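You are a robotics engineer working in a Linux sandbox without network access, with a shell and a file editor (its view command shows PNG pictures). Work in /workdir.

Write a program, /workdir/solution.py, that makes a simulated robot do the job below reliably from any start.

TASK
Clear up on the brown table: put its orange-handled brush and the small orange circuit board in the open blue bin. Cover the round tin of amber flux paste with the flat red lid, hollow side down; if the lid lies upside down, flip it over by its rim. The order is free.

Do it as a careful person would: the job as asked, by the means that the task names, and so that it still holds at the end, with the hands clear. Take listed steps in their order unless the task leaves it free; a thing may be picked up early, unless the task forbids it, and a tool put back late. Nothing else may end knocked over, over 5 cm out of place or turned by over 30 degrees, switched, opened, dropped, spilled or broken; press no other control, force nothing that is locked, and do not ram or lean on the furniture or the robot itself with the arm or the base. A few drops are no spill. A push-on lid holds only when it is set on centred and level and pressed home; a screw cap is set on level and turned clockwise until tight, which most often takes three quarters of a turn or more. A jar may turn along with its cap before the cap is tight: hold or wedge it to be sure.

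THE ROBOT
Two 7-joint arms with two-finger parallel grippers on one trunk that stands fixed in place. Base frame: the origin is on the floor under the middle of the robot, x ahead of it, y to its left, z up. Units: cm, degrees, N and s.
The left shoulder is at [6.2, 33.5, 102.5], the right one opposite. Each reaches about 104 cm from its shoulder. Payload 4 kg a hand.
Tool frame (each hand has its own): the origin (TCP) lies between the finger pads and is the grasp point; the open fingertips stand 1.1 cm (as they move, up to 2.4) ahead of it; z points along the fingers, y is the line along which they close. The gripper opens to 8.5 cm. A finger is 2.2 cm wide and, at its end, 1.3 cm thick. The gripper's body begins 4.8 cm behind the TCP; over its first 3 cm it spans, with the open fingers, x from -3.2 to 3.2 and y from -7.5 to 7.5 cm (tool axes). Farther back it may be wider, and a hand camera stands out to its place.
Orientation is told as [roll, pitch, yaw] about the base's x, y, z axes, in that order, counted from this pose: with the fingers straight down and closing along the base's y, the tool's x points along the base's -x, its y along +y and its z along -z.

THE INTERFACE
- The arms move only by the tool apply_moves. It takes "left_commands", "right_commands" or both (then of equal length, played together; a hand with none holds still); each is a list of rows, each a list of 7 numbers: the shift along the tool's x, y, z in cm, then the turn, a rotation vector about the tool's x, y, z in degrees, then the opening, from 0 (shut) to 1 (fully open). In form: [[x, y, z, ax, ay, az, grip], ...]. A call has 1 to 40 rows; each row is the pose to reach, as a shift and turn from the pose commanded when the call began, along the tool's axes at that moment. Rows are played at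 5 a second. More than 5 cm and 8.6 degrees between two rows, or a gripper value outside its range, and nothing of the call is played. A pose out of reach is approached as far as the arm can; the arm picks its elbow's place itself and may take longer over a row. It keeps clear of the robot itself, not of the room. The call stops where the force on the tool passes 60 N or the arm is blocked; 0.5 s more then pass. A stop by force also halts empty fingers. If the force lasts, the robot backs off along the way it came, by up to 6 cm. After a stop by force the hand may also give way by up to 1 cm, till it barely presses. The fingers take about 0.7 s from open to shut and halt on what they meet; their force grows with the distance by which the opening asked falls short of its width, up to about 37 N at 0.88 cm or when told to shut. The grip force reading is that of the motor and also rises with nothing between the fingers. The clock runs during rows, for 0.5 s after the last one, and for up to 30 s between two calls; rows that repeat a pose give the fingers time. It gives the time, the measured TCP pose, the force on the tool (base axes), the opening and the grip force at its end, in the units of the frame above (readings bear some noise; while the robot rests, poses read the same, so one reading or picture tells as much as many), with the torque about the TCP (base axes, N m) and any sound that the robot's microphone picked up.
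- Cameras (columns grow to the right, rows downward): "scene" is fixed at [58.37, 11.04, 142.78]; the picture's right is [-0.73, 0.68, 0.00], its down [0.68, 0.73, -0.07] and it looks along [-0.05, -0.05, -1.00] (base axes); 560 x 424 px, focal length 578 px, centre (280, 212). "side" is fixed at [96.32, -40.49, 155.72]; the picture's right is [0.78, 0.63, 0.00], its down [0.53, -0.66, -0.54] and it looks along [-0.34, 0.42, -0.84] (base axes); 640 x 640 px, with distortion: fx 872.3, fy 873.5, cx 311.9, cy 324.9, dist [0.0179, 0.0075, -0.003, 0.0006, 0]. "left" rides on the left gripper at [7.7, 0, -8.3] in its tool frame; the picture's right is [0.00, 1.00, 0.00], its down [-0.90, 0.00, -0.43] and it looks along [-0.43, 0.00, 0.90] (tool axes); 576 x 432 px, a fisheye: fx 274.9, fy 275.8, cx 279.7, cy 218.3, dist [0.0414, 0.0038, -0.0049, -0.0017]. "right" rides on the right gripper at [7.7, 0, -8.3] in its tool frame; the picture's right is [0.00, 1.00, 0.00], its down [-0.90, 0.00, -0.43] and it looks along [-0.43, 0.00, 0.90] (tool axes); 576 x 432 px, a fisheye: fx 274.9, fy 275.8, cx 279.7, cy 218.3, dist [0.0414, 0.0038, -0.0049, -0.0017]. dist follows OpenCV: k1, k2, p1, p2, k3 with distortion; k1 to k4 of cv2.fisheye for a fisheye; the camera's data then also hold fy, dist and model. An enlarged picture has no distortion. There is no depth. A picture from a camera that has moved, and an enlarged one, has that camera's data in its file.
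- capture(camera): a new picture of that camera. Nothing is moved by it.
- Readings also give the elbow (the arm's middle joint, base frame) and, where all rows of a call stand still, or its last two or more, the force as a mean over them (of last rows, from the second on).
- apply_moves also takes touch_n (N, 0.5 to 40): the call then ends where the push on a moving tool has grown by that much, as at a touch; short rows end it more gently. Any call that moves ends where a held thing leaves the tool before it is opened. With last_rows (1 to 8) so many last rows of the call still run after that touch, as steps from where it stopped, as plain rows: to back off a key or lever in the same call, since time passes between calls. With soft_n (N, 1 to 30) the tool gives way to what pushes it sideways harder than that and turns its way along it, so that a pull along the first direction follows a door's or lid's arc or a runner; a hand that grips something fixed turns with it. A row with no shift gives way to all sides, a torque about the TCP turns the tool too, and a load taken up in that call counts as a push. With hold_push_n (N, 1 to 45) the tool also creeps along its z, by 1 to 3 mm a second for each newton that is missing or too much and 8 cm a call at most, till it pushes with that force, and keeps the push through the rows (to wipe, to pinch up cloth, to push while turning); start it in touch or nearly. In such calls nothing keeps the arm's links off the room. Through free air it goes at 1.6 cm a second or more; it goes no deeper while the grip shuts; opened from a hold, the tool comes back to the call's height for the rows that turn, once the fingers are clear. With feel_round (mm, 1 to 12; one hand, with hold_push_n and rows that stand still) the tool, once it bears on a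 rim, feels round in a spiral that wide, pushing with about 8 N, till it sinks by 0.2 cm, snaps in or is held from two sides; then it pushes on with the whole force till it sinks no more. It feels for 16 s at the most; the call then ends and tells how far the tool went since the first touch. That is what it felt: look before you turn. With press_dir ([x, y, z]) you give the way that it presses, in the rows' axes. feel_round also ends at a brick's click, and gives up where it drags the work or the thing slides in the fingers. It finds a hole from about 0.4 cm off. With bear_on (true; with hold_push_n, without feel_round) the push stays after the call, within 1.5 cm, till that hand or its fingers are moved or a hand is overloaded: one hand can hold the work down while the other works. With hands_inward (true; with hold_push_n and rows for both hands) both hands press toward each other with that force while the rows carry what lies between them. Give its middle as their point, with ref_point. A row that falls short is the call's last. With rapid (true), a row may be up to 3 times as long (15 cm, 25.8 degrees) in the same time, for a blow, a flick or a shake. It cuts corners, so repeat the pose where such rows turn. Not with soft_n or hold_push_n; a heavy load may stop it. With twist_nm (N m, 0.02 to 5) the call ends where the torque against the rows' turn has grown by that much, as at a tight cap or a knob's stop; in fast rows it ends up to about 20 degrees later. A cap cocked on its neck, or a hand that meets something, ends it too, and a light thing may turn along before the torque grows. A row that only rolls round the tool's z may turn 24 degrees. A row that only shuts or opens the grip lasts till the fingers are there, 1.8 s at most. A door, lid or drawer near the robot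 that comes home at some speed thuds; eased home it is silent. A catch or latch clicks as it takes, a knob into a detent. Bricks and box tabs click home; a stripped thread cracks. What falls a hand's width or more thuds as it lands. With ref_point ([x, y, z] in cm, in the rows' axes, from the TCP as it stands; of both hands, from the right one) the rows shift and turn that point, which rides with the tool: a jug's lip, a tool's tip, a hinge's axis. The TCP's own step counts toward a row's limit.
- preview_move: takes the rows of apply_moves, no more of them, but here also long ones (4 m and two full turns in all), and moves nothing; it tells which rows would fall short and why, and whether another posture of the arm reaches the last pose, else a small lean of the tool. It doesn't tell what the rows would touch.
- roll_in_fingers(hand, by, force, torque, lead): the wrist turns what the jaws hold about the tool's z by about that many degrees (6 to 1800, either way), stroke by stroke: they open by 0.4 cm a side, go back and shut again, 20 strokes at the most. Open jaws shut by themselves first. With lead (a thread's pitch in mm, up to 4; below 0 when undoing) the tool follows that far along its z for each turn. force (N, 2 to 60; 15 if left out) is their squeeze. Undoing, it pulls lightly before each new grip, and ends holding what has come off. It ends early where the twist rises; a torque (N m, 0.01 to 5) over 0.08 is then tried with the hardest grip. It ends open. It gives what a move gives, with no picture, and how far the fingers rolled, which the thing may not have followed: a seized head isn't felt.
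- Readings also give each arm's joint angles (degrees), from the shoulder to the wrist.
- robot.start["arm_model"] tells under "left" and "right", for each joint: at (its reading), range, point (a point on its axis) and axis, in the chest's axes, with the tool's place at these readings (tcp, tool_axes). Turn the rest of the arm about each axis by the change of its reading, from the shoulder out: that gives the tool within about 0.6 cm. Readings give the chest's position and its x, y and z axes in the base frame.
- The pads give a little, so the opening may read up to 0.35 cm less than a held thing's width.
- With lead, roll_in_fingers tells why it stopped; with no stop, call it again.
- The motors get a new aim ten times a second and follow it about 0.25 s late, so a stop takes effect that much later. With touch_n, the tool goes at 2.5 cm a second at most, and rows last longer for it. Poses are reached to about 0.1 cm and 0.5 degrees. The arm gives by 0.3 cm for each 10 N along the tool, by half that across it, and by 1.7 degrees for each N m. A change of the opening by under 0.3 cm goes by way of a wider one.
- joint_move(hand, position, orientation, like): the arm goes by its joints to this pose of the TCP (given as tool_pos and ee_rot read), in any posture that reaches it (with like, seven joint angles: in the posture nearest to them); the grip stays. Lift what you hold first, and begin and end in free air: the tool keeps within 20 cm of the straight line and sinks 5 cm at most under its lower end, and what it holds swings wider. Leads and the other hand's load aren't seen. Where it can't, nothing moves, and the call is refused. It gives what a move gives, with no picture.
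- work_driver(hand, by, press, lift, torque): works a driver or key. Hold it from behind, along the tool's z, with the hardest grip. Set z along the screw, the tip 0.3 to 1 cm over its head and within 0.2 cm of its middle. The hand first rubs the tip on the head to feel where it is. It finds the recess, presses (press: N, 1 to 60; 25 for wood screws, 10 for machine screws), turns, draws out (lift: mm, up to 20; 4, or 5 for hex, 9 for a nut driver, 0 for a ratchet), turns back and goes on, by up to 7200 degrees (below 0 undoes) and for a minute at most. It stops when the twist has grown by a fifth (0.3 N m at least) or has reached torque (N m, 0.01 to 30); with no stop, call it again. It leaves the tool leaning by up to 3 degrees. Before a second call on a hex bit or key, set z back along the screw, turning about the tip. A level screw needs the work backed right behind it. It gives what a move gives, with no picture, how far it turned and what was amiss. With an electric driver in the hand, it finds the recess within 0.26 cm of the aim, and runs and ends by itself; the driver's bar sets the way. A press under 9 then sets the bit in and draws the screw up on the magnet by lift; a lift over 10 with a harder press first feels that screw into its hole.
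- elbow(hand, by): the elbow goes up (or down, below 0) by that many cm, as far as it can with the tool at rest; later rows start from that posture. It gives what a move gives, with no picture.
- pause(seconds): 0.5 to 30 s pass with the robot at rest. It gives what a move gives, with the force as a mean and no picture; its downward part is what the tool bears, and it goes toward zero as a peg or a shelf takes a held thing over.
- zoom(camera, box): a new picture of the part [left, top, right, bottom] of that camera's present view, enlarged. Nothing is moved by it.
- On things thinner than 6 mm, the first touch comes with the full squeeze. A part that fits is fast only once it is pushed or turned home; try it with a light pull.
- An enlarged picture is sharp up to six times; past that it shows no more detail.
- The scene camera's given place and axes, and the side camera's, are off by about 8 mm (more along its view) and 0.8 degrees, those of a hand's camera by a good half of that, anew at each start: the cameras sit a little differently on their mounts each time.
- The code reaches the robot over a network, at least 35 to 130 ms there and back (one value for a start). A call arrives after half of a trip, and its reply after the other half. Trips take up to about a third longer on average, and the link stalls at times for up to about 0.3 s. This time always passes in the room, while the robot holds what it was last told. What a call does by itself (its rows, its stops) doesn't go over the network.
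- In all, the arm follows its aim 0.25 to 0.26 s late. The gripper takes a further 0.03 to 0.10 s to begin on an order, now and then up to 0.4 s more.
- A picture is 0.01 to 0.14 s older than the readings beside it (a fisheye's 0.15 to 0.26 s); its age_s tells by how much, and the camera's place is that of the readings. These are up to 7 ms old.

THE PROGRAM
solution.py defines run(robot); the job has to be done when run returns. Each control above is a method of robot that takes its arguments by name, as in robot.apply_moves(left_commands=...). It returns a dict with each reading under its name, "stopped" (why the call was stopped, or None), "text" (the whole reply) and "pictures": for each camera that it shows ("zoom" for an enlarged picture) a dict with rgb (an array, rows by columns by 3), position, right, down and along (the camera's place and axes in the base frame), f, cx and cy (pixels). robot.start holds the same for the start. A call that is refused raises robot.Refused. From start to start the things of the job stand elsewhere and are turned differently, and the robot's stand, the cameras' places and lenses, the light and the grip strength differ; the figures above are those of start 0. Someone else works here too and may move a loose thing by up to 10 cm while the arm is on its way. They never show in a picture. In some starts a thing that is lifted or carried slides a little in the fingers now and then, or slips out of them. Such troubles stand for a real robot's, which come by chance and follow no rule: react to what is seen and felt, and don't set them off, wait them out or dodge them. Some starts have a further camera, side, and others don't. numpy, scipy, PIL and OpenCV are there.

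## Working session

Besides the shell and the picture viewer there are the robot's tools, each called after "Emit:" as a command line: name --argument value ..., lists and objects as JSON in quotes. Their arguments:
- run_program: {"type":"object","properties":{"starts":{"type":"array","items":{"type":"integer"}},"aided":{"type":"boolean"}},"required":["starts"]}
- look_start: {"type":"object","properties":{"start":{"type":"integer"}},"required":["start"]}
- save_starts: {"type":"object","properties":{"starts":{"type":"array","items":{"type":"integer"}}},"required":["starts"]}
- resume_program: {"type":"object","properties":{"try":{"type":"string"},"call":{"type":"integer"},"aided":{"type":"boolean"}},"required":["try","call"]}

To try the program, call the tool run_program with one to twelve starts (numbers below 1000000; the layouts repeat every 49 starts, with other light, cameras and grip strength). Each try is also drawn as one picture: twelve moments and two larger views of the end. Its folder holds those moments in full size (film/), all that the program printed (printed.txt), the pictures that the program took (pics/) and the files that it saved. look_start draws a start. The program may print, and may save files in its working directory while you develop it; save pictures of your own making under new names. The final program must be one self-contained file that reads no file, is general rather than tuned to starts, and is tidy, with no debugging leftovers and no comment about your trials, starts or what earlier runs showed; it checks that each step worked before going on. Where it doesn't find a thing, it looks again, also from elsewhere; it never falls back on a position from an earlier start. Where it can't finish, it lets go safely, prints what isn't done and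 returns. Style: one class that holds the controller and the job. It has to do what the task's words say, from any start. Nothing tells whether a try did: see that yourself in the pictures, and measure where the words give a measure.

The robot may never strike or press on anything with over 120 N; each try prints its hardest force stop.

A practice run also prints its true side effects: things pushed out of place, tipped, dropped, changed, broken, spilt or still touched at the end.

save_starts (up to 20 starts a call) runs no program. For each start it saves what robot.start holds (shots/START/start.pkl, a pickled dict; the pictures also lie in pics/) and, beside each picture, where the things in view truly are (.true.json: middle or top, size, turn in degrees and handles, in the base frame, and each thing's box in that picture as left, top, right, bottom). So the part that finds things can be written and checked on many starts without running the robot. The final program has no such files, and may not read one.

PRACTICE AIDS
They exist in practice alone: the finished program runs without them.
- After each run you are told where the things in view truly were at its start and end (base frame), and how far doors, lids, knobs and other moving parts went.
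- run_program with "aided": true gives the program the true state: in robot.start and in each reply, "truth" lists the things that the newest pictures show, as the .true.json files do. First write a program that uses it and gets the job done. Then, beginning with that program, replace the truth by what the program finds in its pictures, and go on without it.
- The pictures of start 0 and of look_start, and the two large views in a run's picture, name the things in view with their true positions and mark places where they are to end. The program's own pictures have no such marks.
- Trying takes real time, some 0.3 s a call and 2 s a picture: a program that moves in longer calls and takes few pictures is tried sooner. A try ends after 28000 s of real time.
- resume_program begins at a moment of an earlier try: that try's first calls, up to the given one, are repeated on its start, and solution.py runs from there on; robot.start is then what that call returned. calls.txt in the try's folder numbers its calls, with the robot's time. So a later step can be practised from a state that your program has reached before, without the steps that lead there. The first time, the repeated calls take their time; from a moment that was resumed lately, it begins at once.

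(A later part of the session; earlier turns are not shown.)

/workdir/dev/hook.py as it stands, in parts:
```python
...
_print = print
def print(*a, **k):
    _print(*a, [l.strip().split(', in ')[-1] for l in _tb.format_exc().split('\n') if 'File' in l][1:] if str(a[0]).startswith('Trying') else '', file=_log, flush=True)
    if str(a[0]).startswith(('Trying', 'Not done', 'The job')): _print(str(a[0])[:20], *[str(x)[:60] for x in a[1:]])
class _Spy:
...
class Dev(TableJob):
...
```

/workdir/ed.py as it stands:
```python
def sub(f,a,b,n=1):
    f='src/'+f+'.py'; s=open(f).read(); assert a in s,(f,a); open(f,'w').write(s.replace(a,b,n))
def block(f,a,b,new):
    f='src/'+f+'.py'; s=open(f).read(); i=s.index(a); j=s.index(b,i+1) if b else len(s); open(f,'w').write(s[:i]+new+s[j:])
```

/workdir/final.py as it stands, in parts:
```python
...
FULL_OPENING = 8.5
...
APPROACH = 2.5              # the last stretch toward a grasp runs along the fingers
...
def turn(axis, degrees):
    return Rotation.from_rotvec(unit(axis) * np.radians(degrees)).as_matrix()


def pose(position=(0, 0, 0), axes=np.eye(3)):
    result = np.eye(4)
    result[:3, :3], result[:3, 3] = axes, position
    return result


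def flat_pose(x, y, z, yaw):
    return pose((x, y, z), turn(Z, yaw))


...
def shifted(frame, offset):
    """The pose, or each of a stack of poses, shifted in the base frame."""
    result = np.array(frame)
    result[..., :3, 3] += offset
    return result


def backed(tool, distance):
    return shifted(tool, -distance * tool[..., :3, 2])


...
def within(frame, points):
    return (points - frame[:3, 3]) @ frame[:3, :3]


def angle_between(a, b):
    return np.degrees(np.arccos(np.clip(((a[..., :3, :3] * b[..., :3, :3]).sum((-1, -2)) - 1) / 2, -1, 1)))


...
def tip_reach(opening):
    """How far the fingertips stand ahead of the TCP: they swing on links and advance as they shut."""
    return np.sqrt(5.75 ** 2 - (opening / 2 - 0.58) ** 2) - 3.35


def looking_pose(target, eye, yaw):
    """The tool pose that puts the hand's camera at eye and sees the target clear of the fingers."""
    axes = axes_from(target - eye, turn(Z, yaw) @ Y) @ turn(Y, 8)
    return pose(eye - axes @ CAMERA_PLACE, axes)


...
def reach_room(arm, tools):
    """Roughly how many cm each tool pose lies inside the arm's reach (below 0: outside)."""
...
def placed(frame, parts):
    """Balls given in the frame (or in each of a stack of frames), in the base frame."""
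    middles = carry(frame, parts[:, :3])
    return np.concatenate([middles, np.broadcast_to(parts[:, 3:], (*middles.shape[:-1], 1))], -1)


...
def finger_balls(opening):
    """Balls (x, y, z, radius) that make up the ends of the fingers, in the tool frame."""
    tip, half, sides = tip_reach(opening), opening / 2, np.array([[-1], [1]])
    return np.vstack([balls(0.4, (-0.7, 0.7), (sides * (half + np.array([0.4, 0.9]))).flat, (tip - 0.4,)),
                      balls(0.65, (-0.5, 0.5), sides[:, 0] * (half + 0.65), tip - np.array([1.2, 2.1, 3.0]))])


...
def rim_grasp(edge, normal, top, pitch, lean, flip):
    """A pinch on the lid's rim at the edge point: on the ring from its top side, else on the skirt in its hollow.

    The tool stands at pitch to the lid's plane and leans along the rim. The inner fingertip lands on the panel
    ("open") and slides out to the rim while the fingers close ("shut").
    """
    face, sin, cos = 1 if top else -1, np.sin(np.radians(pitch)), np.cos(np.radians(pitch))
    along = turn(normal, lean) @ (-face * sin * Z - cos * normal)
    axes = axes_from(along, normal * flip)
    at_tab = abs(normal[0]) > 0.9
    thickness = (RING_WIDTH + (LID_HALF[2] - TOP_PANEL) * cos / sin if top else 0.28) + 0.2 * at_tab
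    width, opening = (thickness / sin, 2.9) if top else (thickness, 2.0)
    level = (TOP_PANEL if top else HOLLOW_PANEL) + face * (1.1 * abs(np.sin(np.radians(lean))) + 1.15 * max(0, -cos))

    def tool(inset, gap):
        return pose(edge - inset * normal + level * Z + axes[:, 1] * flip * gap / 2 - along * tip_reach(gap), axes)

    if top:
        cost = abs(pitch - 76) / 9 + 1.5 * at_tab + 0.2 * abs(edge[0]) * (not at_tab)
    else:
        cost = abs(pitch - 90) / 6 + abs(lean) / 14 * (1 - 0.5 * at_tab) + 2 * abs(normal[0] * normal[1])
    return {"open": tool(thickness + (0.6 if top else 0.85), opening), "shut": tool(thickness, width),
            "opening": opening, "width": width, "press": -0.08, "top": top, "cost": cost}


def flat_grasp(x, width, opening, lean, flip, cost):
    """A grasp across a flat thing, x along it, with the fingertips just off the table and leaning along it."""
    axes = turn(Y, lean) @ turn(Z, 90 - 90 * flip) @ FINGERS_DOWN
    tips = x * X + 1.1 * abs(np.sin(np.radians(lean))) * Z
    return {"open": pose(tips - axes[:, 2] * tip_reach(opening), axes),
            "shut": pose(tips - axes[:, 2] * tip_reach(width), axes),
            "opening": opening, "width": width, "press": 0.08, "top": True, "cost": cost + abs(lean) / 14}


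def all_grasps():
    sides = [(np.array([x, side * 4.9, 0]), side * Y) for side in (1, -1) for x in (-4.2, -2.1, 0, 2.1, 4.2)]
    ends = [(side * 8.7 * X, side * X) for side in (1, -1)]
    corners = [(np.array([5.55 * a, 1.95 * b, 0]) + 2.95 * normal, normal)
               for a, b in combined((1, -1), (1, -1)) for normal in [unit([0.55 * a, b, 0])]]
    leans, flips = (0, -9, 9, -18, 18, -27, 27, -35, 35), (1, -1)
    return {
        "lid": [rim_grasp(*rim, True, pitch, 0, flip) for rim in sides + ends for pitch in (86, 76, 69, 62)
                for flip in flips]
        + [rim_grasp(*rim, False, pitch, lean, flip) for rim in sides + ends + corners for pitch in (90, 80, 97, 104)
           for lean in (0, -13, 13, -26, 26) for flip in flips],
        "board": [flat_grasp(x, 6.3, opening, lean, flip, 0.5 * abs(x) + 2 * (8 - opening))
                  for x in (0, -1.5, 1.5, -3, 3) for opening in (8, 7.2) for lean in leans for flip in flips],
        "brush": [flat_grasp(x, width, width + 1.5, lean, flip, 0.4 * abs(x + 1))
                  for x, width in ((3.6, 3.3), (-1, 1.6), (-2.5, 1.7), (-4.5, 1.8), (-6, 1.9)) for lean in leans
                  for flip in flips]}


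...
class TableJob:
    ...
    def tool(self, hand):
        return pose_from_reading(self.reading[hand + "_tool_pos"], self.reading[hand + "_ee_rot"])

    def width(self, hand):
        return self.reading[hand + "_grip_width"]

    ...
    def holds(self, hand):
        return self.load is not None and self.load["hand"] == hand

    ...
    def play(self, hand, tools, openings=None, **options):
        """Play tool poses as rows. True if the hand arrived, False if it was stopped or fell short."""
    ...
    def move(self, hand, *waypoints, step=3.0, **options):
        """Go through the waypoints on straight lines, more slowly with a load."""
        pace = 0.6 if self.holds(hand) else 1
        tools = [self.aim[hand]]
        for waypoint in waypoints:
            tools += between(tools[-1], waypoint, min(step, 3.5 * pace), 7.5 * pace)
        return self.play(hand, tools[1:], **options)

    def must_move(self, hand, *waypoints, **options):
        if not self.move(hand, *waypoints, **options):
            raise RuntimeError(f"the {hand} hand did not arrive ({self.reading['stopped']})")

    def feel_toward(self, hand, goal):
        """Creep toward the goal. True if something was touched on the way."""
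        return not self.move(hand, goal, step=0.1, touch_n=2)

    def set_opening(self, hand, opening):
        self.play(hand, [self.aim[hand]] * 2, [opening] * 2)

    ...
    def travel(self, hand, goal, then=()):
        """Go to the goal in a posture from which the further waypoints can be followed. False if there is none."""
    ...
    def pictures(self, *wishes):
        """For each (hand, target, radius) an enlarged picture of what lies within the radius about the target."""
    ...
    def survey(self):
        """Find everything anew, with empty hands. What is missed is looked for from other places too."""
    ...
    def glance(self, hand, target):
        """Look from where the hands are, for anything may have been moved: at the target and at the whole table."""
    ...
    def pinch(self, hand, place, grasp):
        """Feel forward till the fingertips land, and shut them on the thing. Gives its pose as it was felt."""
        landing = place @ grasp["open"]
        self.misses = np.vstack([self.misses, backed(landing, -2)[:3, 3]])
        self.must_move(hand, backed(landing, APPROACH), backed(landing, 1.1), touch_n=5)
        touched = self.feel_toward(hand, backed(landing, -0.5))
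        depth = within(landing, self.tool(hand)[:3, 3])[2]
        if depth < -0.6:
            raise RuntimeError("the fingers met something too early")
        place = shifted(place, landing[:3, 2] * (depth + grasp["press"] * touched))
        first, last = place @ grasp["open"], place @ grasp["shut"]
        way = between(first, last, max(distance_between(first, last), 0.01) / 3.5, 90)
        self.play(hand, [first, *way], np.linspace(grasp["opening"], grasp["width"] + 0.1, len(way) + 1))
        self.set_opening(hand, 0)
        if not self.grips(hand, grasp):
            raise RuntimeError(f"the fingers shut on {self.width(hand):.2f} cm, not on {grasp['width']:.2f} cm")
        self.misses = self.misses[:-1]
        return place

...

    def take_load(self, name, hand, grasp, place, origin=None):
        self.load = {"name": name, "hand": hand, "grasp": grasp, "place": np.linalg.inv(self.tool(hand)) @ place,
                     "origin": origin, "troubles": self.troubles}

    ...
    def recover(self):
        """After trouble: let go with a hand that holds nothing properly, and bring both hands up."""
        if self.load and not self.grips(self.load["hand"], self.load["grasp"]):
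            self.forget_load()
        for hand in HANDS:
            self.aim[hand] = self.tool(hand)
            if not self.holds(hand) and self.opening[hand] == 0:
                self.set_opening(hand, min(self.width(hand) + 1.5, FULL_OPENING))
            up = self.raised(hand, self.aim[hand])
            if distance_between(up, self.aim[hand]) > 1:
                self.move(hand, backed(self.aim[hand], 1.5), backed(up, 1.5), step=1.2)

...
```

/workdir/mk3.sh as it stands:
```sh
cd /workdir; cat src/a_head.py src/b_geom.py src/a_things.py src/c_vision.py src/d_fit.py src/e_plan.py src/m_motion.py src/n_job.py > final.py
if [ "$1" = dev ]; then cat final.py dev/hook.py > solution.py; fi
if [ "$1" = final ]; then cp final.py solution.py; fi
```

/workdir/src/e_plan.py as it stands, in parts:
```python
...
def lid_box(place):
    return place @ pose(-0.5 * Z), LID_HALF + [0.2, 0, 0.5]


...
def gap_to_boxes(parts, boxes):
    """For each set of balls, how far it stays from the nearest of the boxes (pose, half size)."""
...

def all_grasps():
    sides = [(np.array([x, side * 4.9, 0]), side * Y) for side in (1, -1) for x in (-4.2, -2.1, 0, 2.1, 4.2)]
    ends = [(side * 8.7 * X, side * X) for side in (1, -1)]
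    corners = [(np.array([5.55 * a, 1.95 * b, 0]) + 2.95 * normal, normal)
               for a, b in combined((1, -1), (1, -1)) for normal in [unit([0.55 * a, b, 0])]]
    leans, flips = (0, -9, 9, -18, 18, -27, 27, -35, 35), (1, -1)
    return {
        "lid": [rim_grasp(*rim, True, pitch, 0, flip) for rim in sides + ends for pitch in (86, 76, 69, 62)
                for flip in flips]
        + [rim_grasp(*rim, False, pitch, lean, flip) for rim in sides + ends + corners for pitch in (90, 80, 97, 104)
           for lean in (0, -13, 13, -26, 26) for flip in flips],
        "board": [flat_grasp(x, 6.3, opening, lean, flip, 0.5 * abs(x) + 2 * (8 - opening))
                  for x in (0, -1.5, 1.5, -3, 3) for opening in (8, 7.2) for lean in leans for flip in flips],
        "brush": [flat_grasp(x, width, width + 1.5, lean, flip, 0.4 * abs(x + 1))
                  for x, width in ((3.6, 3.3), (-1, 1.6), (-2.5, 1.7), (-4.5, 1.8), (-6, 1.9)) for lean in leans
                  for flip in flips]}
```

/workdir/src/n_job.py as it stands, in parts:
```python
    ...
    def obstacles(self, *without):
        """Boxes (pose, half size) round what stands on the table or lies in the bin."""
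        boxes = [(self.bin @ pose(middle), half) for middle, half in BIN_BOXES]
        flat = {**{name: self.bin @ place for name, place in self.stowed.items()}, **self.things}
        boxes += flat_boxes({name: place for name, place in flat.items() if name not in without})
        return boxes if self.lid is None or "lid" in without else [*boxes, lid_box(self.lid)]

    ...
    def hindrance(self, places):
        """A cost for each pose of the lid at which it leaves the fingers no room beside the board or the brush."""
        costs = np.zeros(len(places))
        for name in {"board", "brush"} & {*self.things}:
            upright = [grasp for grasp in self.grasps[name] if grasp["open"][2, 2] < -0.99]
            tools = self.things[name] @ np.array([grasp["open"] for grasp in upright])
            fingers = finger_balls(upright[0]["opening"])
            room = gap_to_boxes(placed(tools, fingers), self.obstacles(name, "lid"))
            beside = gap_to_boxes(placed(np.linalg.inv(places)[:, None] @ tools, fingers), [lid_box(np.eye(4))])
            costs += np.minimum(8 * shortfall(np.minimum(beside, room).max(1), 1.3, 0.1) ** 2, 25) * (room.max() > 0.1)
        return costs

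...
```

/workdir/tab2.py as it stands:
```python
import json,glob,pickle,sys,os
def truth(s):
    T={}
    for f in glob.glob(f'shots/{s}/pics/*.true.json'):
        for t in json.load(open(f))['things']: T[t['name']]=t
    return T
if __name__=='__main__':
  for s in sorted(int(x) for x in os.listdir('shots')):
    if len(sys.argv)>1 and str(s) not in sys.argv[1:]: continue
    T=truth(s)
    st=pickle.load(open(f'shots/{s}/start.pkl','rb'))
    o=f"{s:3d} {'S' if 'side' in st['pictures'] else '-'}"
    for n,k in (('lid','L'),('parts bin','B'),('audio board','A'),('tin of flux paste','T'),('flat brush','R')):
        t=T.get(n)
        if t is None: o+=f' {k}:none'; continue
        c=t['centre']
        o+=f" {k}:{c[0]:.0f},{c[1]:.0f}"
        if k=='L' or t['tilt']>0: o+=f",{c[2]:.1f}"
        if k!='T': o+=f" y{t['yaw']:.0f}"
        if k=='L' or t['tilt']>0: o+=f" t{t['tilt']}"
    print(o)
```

```bash
cd /workdir; python3 - <<'E'
from tab2 import truth
print(truth(10)['audio board'])
E
grep -E "pinch|feel|glance" runs/019_start10/log.txt | head -16 | cut -c1-160
cat > dev/exp_board.py <<'E'

def run(robot):
    j = Dev(_Spy(robot)); j.survey(); out = []; hand = "right"
    from PIL import Image
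    for lean, x, opening in ((0, 0, 8), (27, 0, 8)):
        place = j.things["board"]
        g = min([flat_grasp(x, 6.3, opening, l, f, 0) for l in (lean, -lean) for f in (1, -1)],
                key=lambda g: -min(reach_room(j.arm[hand], place @ g["open"]), 5) + angle_between(place @ g["open"], j.aim[hand]) / 90)
        landing = place @ g["open"]
        j.set_opening(hand, opening)
        j.travel(hand, shifted(backed(landing, APPROACH), 6 * Z), [landing])
        j.glance(hand, place[:3, 3]); seen = j.things["board"]
        if angle_between(seen, place) > 90: seen = seen @ flat_pose(0, 0, 0, 180)
        landing = seen @ g["open"]
        if lean == 0:
            ax = seen[:3, 0] * np.sign(seen[1, 0])
            eye = seen[:3, 3] + ax * 26 + 15 * Z
            out.append(str([j.travel("left", T) for T in [min([looking_pose(seen[:3, 3], eye, y) for y in range(0, 360, 15)], key=lambda T: -T[2, 3] - min(reach_room(j.arm["left"], T), 2))]]))
        j.must_move(hand, backed(landing, APPROACH), backed(landing, 1.1)); j.robot.pause(seconds=.5)
        j.feel_toward(hand, backed(landing, -0.5))
        def rep(tag):
            j.reading = j.robot.pause(seconds=.5); T = j.tool(hand); w = j.width(hand)
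            out.append("%s w%.2f tipz %.3f aimz %.3f tilt %.2f F%s" % (tag, w, (T[:3, 3] + T[:3, 2] * tip_reach(w))[2], (j.aim[hand][:3, 3] + T[:3, 2] * tip_reach(w))[2], angle_between(T, landing), np.round(j.reading[hand + "_force"], 1)))
        def pic(n):
            v = j.pictures(("left", seen[:3, 3], 5.5))[0]; Image.fromarray(v["rgb"]).save("e_%d_%s.png" % (lean, n))
        rep("touch"); pic("a")
        depth = within(landing, j.tool(hand)[:3, 3])[2]; base = backed(landing, -depth - 0.08)
        j.play(hand, [base] * 2); rep("pressed")
        for w in (7.6, 7.2, 6.8, 6.45):
            j.play(hand, [backed(base, tip_reach(w) - tip_reach(8))] * 3, [w] * 3); rep("to %.2f" % w)
        pic("b"); j.set_opening(hand, 0); rep("shut"); pic("c")
        j.play(hand, [shifted(j.aim[hand], 0.3 * Z)] * 3, [7.5] * 3); j.move(hand, shifted(j.aim[hand], 9 * Z)); j.glance(hand, place[:3, 3])
    _print("\n".join(out))
E
cat final.py dev/hook.py dev/exp_board.py > solution.py
```

```text
{'name': 'audio board', 'centre': [59.7, -12.3, 38.7], 'size': [6.3, 10.2, 1.4], 'yaw': -108.0, 'tilt': 0, 'foot_top_z': [38.0, 39.4], 'box': [102, 165, 131, 217]}
#27 t34 glance v4 bi li ti bo br 
#27 t34 pinch right tool [59.6 -12.1 39.4 y162 t180] in thing [0.   0.   1.79] [ 0.  0. -1.] 
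#29 t43   feel True short [ 0.04 -0.02  0.42] 
#36 t50 glance v5 bi li ti board[58.8 -14.0 38.1 y152 t0](e-0.10,0.20) br 
#42 t56 glance v6 bi li ti bo br 
#42 t56 pinch right tool [58.8 -13.9 39.4 y153 t180] in thing [0.   0.   1.79] [ 0.  0. -1.] 
#44 t65   feel True short [-0.03 -0.01  0.41] 
#51 t72 glance v7 bi li ti board[58.9 -13.0 38.1 y94 t0](e-0.10,0.20) br 
#57 t79 glance v8 bi li ti bo br 
#57 t79 pinch right tool [59.1 -13.0 39.4 y95 t180] in thing [0.   0.   1.79] [ 0.  0. -1.] 
#59 t88   feel True short [0.03 0.03 0.54] 
#66 t96 glance v9 bi li ti board[65.3 -9.4 38.1 y97 t0](e0.00,0.20) br 
#72 t102 glance v10 bi li ti bo br 
#72 t102 pinch right tool [65.4 -9.4 39.4 y97 t180] in thing [0.   0.   1.79] [ 0.  0. -1.] 
#74 t111   feel True short [0.02 0.06 0.4 ] 
#81 t118 glance v11 bi li ti board[62.2 -9.9 38.1 y95 t0](e0.20,0.20) br 
```

Emit:
run_program --starts '[10]' --aided true

```text
start 10: the program ran to its end; ended at 144 s after 97 calls; force stops 0; side effects: none; picture: runs/020_start10/film.png
truly, at the start (base frame, cm): flat brush middle [54.1, -2.3, 38.5], turned 16.0 degrees; parts bin middle [71.6, 16.0, 44.2], turned 173.0 degrees; audio board middle [59.7, -12.3, 38.7], turned -108.0 degrees; lid middle [54.7, 8.7, 39.1], turned -90.0 degrees; tin of flux paste middle [75.7, -13.9, 38.8], turned -117.0 degrees; piece of sleeving middle [49.7, -10.4, 38.3]; brass lug middle [54.5, -6.2, 38.1], turned -89.0 degrees; fan rotor middle [61.3, -43.0, 39.4], turned to -0.0 degrees (shut 0.0, open 360.0)
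truly, at the end (base frame, cm): flat brush middle [54.1, -2.3, 38.5], turned 16.0 degrees; parts bin middle [71.6, 16.0, 44.2], turned 173.0 degrees; audio board middle [58.7, -14.8, 38.7], turned -107.0 degrees; lid middle [54.7, 8.7, 39.1], turned -90.0 degrees; tin of flux paste middle [75.7, -13.9, 38.8], turned -117.0 degrees; brass lug middle [54.5, -6.2, 38.1], turned -89.0 degrees; piece of sleeving middle [49.7, -10.4, 38.3]; screw middle [47.2, -2.4, 38.3], turned -170.0 degrees; brown table middle [60.9, 4.1, 19.0], turned -90.0 degrees; fan rotor middle [61.3, -43.0, 39.4], turned to -0.0 degrees (shut 0.0, open 360.0); fan head middle [68.5, -45.5, 37.3], turned to -0.0 degrees (shut 0.0, open 25.0)
truly, parts that move: fan rotor turns from 0 (shut) to 360 (open) degrees: -0 at the start, -0 to -0 on the way, -0 at the end; fan head turns from 0 (shut) to 25 (open) degrees: -0 at the start, -0 to -0 on the way, -0 at the end
[True]
touch w8.03 tipz 38.019 aimz 37.957 tilt 0.10 F[-0.2 -0.3  1.8]
pressed w8.03 tipz 38.019 aimz 37.939 tilt 0.10 F[-0.2  1.1  0.7]
to 7.60 w7.57 tipz 38.006 aimz 37.918 tilt 0.00 F[-0.3 -0.9  2.9]
to 7.20 w7.21 tipz 38.020 aimz 37.931 tilt 0.00 F[-0.2  0.9  2.1]
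to 6.80 w6.75 tipz 38.035 aimz 37.914 tilt 0.00 F[-0.5  0.   3.9]
to 6.45 w6.43 tipz 38.029 aimz 37.922 tilt 0.00 F[0.7 0.2 3.2]
shut w1.85 tipz 38.160 aimz 38.160 tilt 0.46 F[-1.1 -2.  15.5]
touch w8.09 tipz 38.657 aimz 38.531 tilt 0.22 F[-0.4  0.6  2.7]
pressed w8.09 tipz 38.647 aimz 38.585 tilt 0.22 F[ 1.5 -0.4  2.8]
to 7.60 w7.70 tipz 38.646 aimz 38.581 tilt 0.41 F[-0.4 -0.8  1.3]
to 7.20 w7.18 tipz 38.665 aimz 38.544 tilt 0.45 F[0.7 0.5 0.4]
to 6.80 w6.80 tipz 38.649 aimz 38.553 tilt 0.14 F[-0.9  0.3  1.1]
to 6.45 w6.52 tipz 38.651 aimz 38.569 tilt 0.20 F[-1.  -0.4  3. ]
shut w0.28 tipz 38.664 aimz 38.664 tilt 0.48 F[ 0.3 -1.3  9.9]
```

```bash
cd /workdir; python3 - <<'E'
import cv2,numpy as np
ims=[[cv2.resize(cv2.imread(f'runs/020_start10/e_{l}_{n}.png'),(520,520)) for n in 'abc'] for l in (0,27)]
cv2.imwrite('v1.png',np.vstack([np.hstack(r) for r in ims]))
E
grep -E "stop" runs/020_start10/log.txt | cut -c1-200
```

```text
(no output)
```

View /workdir/v1.png

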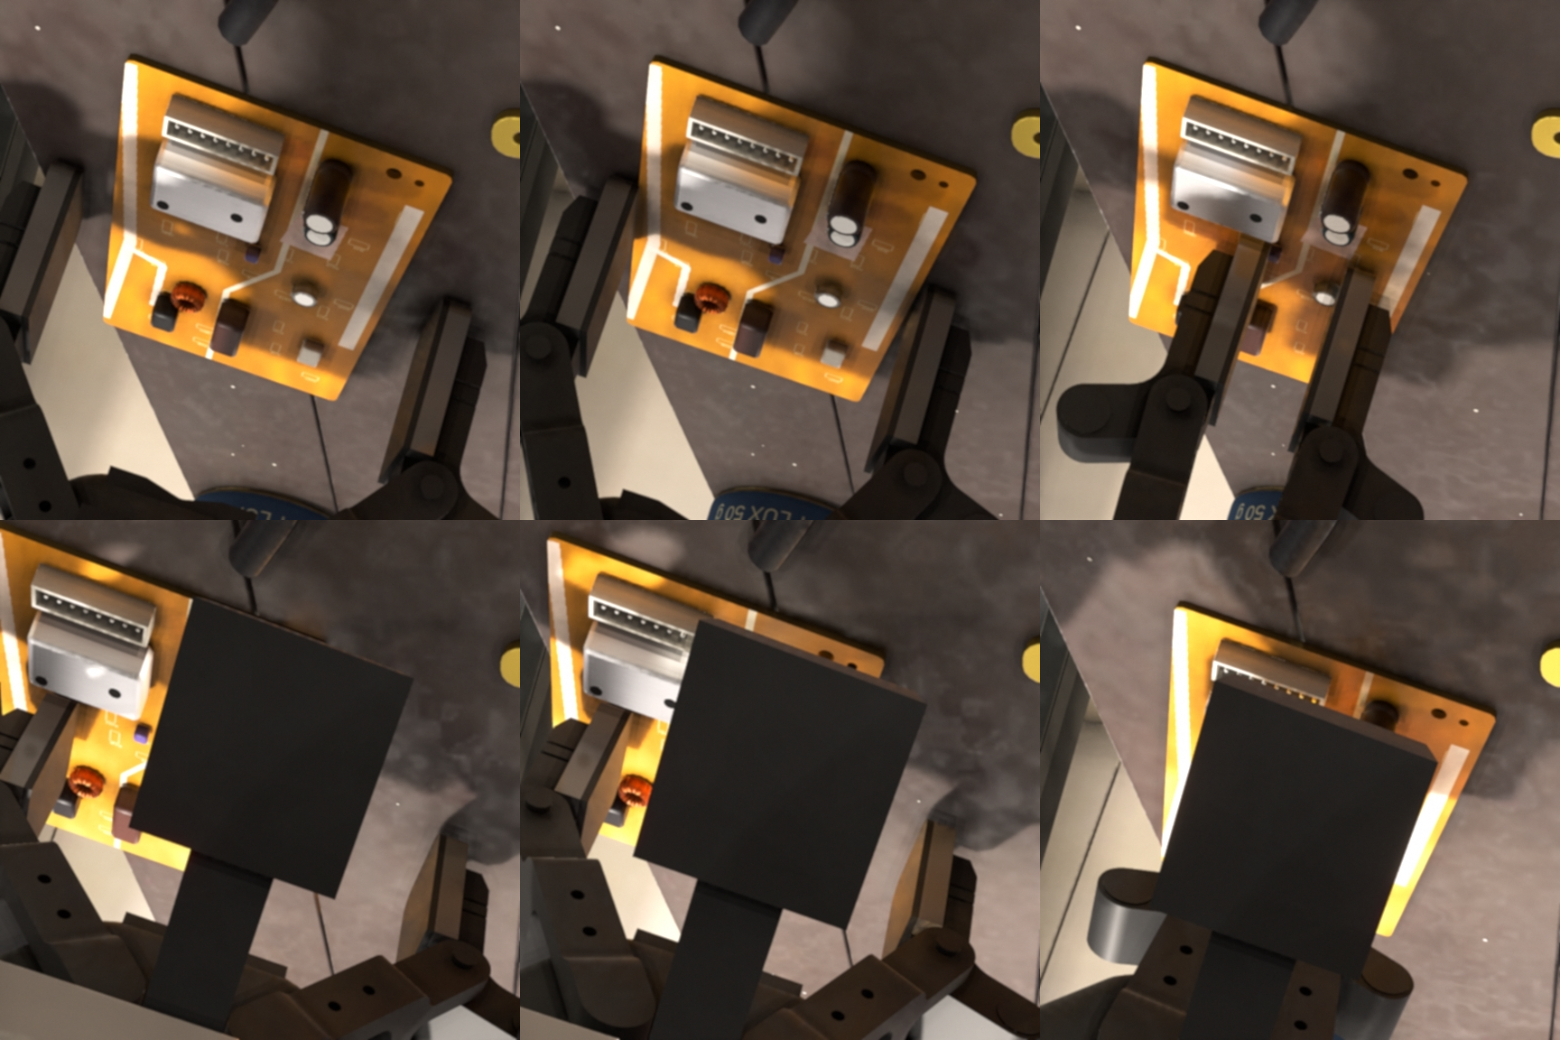

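```bash
cd /workdir; python3 - <<'E'
from ed import *
block('n_job','''        self.set_opening(hand, 0)
        if not self.grips''','    def take_load','''        self.set_opening(hand, grasp["squeeze"])
        width = self.width(hand)
        if not self.grips(hand, grasp) or abs(width - grasp["width"]) > 0.75:
            self.play(hand, [last, first], [min(width + 0.5, FULL_OPENING)] * 2)
            raise RuntimeError(f"the fingers shut on {width:.2f} cm, not on {grasp['width']:.2f} cm")
        self.misses = self.misses[:-1]
        return place

    def grips(self, hand, grasp):
        return self.width(hand) - grasp["squeeze"] > min(0.25, 0.4 * (grasp["width"] - grasp["squeeze"]))

''')
sub('n_job','''            if not self.holds(hand) and self.opening[hand] == 0:
                self.set_opening(hand, min(self.width(hand) + 1.5, FULL_OPENING))
''','')
sub('n_job','''        """After trouble: let go with a hand that holds nothing properly, and bring both hands up."""''','''        """After trouble: note a lost load, and bring both hands up."""''')
sub('e_plan','''"opening": opening, "width": width, "press": -0.08,''','''"opening": opening, "width": width, "squeeze": 0, "press": -0.08,''')
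sub('e_plan','''"opening": opening, "width": width, "press": 0.08, "top": True, "cost": cost + abs(lean) / 14}''','''"opening": opening, "width": width, "squeeze": squeeze, "press": 0.15, "top": True,
            "cost": cost + abs(lean) / 14}''')
sub('e_plan','def flat_grasp(x, width, opening, lean, flip, cost):','def flat_grasp(x, width, opening, squeeze, lean, flip, cost):')
sub('e_plan','flat_grasp(x, 6.3, opening, lean,','flat_grasp(x, 6.3, opening, 5.8, lean,')
sub('e_plan','flat_grasp(x, width, width + 1.5, lean,','flat_grasp(x, width, width + 1.5, 0, lean,')
E
sh mk3.sh x
cat > dev/exp_board.py <<'E'

def run(robot):
    j = Dev(_Spy(robot)); j.survey(); out = []; home = j.things["board"]
    for lean, x, opening in ((0, 0, 8), (9, 3, 7.2), (18, 1.5, 7.2), (27, 0, 8), (35, -1.5, 8)):
        line = "l%d" % lean
        for press, sq in ((0.15, 5.95), (0.15, 5.8), (0.15, 5.6), (0.3, 5.8), (0.0, 5.8)):
            place = j.things["board"]; hand = "right"
            g = min([flat_grasp(x, 6.3, opening, sq, l, f, 0) for l in (lean, -lean) for f in (1, -1)],
                key=lambda g: -min(reach_room(j.arm[hand], place @ g["open"]), 5) + angle_between(place @ g["open"], j.aim[hand]) / 90)
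            g["press"] = press; landing = place @ g["open"]; line += " | p%.2f s%.2f " % (press, sq)
            try:
                j.set_opening(hand, opening)
                if not j.travel(hand, shifted(backed(landing, APPROACH), 6 * Z), [landing]): line += "notravel"; continue
                j.glance(hand, place[:3, 3]); seen = j.things["board"]
                if angle_between(seen, place) > 90: seen = seen @ flat_pose(0, 0, 0, 180)
                j.things["board"] = seen
                j.must_move(hand, shifted(backed(seen @ g["open"], APPROACH), 3 * Z))
                j.pinch(hand, seen, g); w0 = j.width(hand); f = j.reading[hand + "_force"][2]; gf = j.reading[hand + "_grasp_force"]
                T = j.aim[hand]; U = shifted(T, 4 * Z); j.move(hand, shifted(T, 1.5 * Z), step=0.4); j.move(hand, U, U @ pose(axes=turn(Y, 15)), U @ pose(axes=turn(X, 12)), U); w1 = j.width(hand)
                j.move(hand, shifted(T, 0.15 * Z), step=0.4)
                line += "w%.2f/%.2f f%.0f g%.0f" % (w0, w1, f, gf)
                j.play(hand, [shifted(j.aim[hand], 0.1 * Z)] * 3, [7.2] * 3)
            except RuntimeError as e:
                line += "FAIL %s" % str(e)[12:25]
            j.aim[hand] = j.tool(hand); j.move(hand, shifted(j.aim[hand], 9 * Z))
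        out.append(line)
    _print("\n".join(out))
E
cat final.py dev/hook.py dev/exp_board.py > solution.py
```

```text
(no output)
```

Emit:
run_program --starts '[44,47]' --aided true

```text
start 44: the program ran to its end; ended at 647 s after 406 calls; force stops 0; side effects: none; picture: runs/021_start44/film.png
truly, at the start (base frame, cm): flat brush middle [54.1, -2.3, 38.5], turned 16.0 degrees; parts bin middle [73.5, 12.5, 44.2], turned 0.0 degrees; audio board middle [59.5, -12.8, 38.7], turned 95.0 degrees; lid middle [56.1, 12.5, 38.8], turned -90.0 degrees; tin of flux paste middle [74.5, -10.4, 38.8], turned 167.0 degrees; piece of sleeving middle [49.7, -10.4, 38.3]; fan rotor middle [61.3, -43.0, 39.4], turned to -0.0 degrees (shut 0.0, open 360.0); brass lug middle [54.5, -6.2, 38.1], turned -89.0 degrees
truly, at the end (base frame, cm): flat brush middle [54.1, -2.3, 38.5], turned 16.0 degrees; parts bin middle [73.5, 12.5, 44.2], turned 0.0 degrees; audio board middle [59.8, -11.9, 38.7], turned 93.0 degrees; lid middle [56.1, 12.5, 38.8], turned -90.0 degrees; tin of flux paste middle [74.5, -10.4, 38.8], turned 167.0 degrees; brass lug middle [54.5, -6.2, 38.1], turned -89.0 degrees; piece of sleeving middle [49.7, -10.3, 38.3]; screw middle [47.1, -2.3, 38.3], turned -170.0 degrees; brown table middle [60.9, 4.2, 19.0], turned -90.0 degrees; fan rotor middle [61.3, -43.0, 39.4], turned to -0.0 degrees (shut 0.0, open 360.0); fan head middle [68.5, -45.5, 37.3], turned to -0.0 degrees (shut 0.0, open 25.0)
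truly, parts that move: fan rotor turns from 0 (shut) to 360 (open) degrees: -0 at the start, -0 to -0 on the way, -0 at the end; fan head turns from 0 (shut) to 25 (open) degrees: -0 at the start, -0 to -0 on the way, -0 at the end
l0 | p0.15 s5.95 FAIL shut on 5.77  | p0.15 s5.80 FAIL shut on 5.78  | p0.15 s5.60 FAIL shut on 5.70  | p0.30 s5.80 w6.10/5.80 f1 g0 | p0.00 s5.80 FAIL shut on 5.83 
l9 | p0.15 s5.95 w6.25/6.28 f2 g12 | p0.15 s5.80 w6.25/6.22 f4 g22 | p0.15 s5.60 w6.21/6.21 f6 g32 | p0.30 s5.80 w6.30/6.24 f5 g22 | p0.00 s5.80 w6.21/6.02 f1 g18
l18 | p0.15 s5.95 w6.29/6.26 f2 g11 | p0.15 s5.80 w6.25/6.25 f5 g20 | p0.15 s5.60 w6.23/6.23 f8 g34 | p0.30 s5.80 w6.28/6.21 f7 g23 | p0.00 s5.80 w6.22/6.22 f2 g21
l27 | p0.15 s5.95 w6.28/6.28 f5 g14 | p0.15 s5.80 w6.30/6.24 f7 g23 | p0.15 s5.60 w6.24/5.60 f6 g37 | p0.30 s5.80 w6.28/6.23 f6 g23 | p0.00 s5.80 w6.32/6.24 f4 g22
l35 | p0.15 s5.95 w6.29/6.29 f6 g15 | p0.15 s5.80 w6.29/6.29 f5 g22 | p0.15 s5.60 w6.27/6.24 f3 g38 | p0.30 s5.80 w6.26/6.23 f0 g24 | p0.00 s5.80 FAIL shut on 5.83

start 47: the program ran to its end; ended at 630 s after 400 calls; force stops 0; side effects: none; picture: runs/021_start47/film.png
truly, at the start (base frame, cm): flat brush middle [49.1, -2.3, 38.5], turned 16.0 degrees; parts bin middle [65.6, 16.1, 44.2], turned -69.0 degrees; audio board middle [58.7, -12.2, 38.7], turned 94.0 degrees; lid middle [59.1, 12.4, 51.5], turned -90.0 degrees; tin of flux paste middle [69.8, -10.6, 38.8], turned -152.0 degrees; piece of sleeving middle [44.7, -10.4, 38.3]; brass lug middle [49.5, -6.2, 38.1], turned -89.0 degrees; screw middle [42.2, -2.3, 38.3], turned -170.0 degrees
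truly, at the end (base frame, cm): flat brush middle [49.1, -2.0, 38.5], turned 16.0 degrees; parts bin middle [65.6, 16.4, 44.2], turned -69.0 degrees; audio board middle [58.2, -12.5, 38.7], turned 103.0 degrees; lid middle [59.0, 12.7, 51.5], turned -90.0 degrees; tin of flux paste middle [69.8, -10.3, 38.8], turned -152.0 degrees; brass lug middle [49.5, -5.9, 38.1], turned -89.0 degrees; piece of sleeving middle [44.7, -10.0, 38.3]; screw middle [42.1, -2.0, 38.3], turned -170.0 degrees; brown table middle [55.8, 4.5, 19.0], turned -90.0 degrees; fan rotor middle [56.3, -43.0, 39.4], turned to -0.0 degrees (shut 0.0, open 360.0); fan head middle [63.5, -45.5, 37.3], turned to -0.0 degrees (shut 0.0, open 25.0)
truly, parts that move: fan rotor turns from 0 (shut) to 360 (open) degrees: -0 at the start, -0 to -0 on the way, -0 at the end; fan head turns from 0 (shut) to 25 (open) degrees: -0 at the start, -0 to -0 on the way, -0 at the end
l0 | p0.15 s5.95 FAIL shut on 6.05  | p0.15 s5.80 FAIL nd did not ar | p0.15 s5.60 FAIL shut on 5.57  | p0.30 s5.80 w6.01/5.75 f9 g7 | p0.00 s5.80 FAIL shut on 5.85 
l9 | p0.15 s5.95 w6.28/6.28 f5 g8 | p0.15 s5.80 w6.29/6.24 f2 g12 | p0.15 s5.60 w6.26/6.26 f4 g16 | p0.30 s5.80 w6.26/6.26 f7 g12 | p0.00 s5.80 w6.27/6.27 f0 g10
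l18 | p0.15 s5.95 w6.27/6.27 f4 g6 | p0.15 s5.80 w6.28/6.25 f7 g11 | p0.15 s5.60 w6.30/6.24 f1 g16 | p0.30 s5.80 w6.28/6.28 f8 g11 | p0.00 s5.80 w6.27/6.24 f3 g11
l27 | p0.15 s5.95 w6.28/6.24 f5 g8 | p0.15 s5.80 w6.28/6.28 f6 g14 | p0.15 s5.60 w6.25/6.25 f5 g18 | p0.30 s5.80 w6.27/6.27 f3 g11 | p0.00 s5.80 w6.28/6.28 f2 g10
l35 | p0.15 s5.95 w6.26/6.26 f5 g7 | p0.15 s5.80 w6.29/6.29 f4 g13 | p0.15 s5.60 w6.30/6.30 f5 g17 | p0.30 s5.80 w6.40/6.37 f4 g14 | p0.00 s5.80 w6.32/6.29 f-1 g11
```

```bash
cd /workdir; python3 - <<'E'
from ed import *
sub('e_plan','"press": 0.15','"press": 0.18')
sub('e_plan','''    leans, flips = (0, -9, 9, -18, 18, -27, 27, -35, 35), (1, -1)''','''    leans, flips = (-12, 12, -19, 19, -27, 27, -35, 35), (1, -1)''')
sub('e_plan','flat_grasp(x, 6.3, opening, 5.8, lean,','flat_grasp(x, 6.3, opening, 5.85, lean,')
sub('e_plan','''(-6, 1.9)) for lean in leans
                  for flip in flips]}''','''(-6, 1.9))
                  for lean in (0, *leans) for flip in flips]}''')
sub('e_plan','''def all_grasps():
''','''def all_grasps():
    """The board's thin edge is held by the corners of leaning fingertips, lightly: else they ride up over it."""
''')
sub('n_job','''grasp["open"][2, 2] < -0.99]''','''grasp["open"][2, 2] < -0.97]''')
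sub('n_job','''            tools = self.things[name] @ np.array([grasp["open"] for grasp in upright])
            fingers = finger_balls(upright[0]["opening"])
            room = gap_to_boxes(placed(tools, fingers), self.obstacles(name, "lid"))
            beside = gap_to_boxes(placed(np.linalg.inv(places)[:, None] @ tools, fingers), [lid_box(np.eye(4))])
''','''            fingers = np.array([placed(self.things[name] @ grasp["open"], finger_balls(grasp["opening"]))
                                for grasp in upright[::2]])
            room = gap_to_boxes(fingers, self.obstacles(name, "lid"))
            beside = np.array([gap_to_boxes(fingers, [lid_box(place)]) for place in places])
''')
E
sh mk3.sh dev; python3 t7.py 28 37 0 7 35 21 39 38
```

```text
28 lid 6.4 l T1.6 put0.9 | brush 3.2 l T1.4 put1.8 | board 9.1 l T2.4 put6.7 7s
37 lid 12.1 l T2.3 put7.6 | brush 3.6 l T1.4 put1.9 | board 10.9 l T2.1 put7.1 6s
0 lid 6.4 l H2.1 | ho19.6 g2.3 put7.1 | brush 3.3 l T1.5 put1.8 | board 22.0 l T4.5 put11.0 4s
7 brush 10.2 l T1.4 put7.9 | board 28.2 r T1.9 put26.2 SPARE | board 14.1 l T2.4 put10.4 | lid 3.0 l H0.0 | ho15.2 g1.6 put1.5 6s
35 brush 7.8 l T2.3 put5.3 | lid 3.0 l H0.0 | ho16.2 g1.2 put3.4 | board 13.8 l T4.0 put8.0 4s
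21 lid 14.6 l T1.5 put10.8 | brush 3.5 l T1.4 put1.9 | board 10.7 r T2.1 put8.6 5s
39 lid 20.1 r T1.1 put17.5 | brush 3.4 l T1.4 put1.7 | board 20.8 r T4.0 put10.2 2s
38 lid 23.1 l T3.1 put19.8 | brush 3.4 l T1.4 put1.7 | board 9.5 r T2.1 put7.4 4s
```

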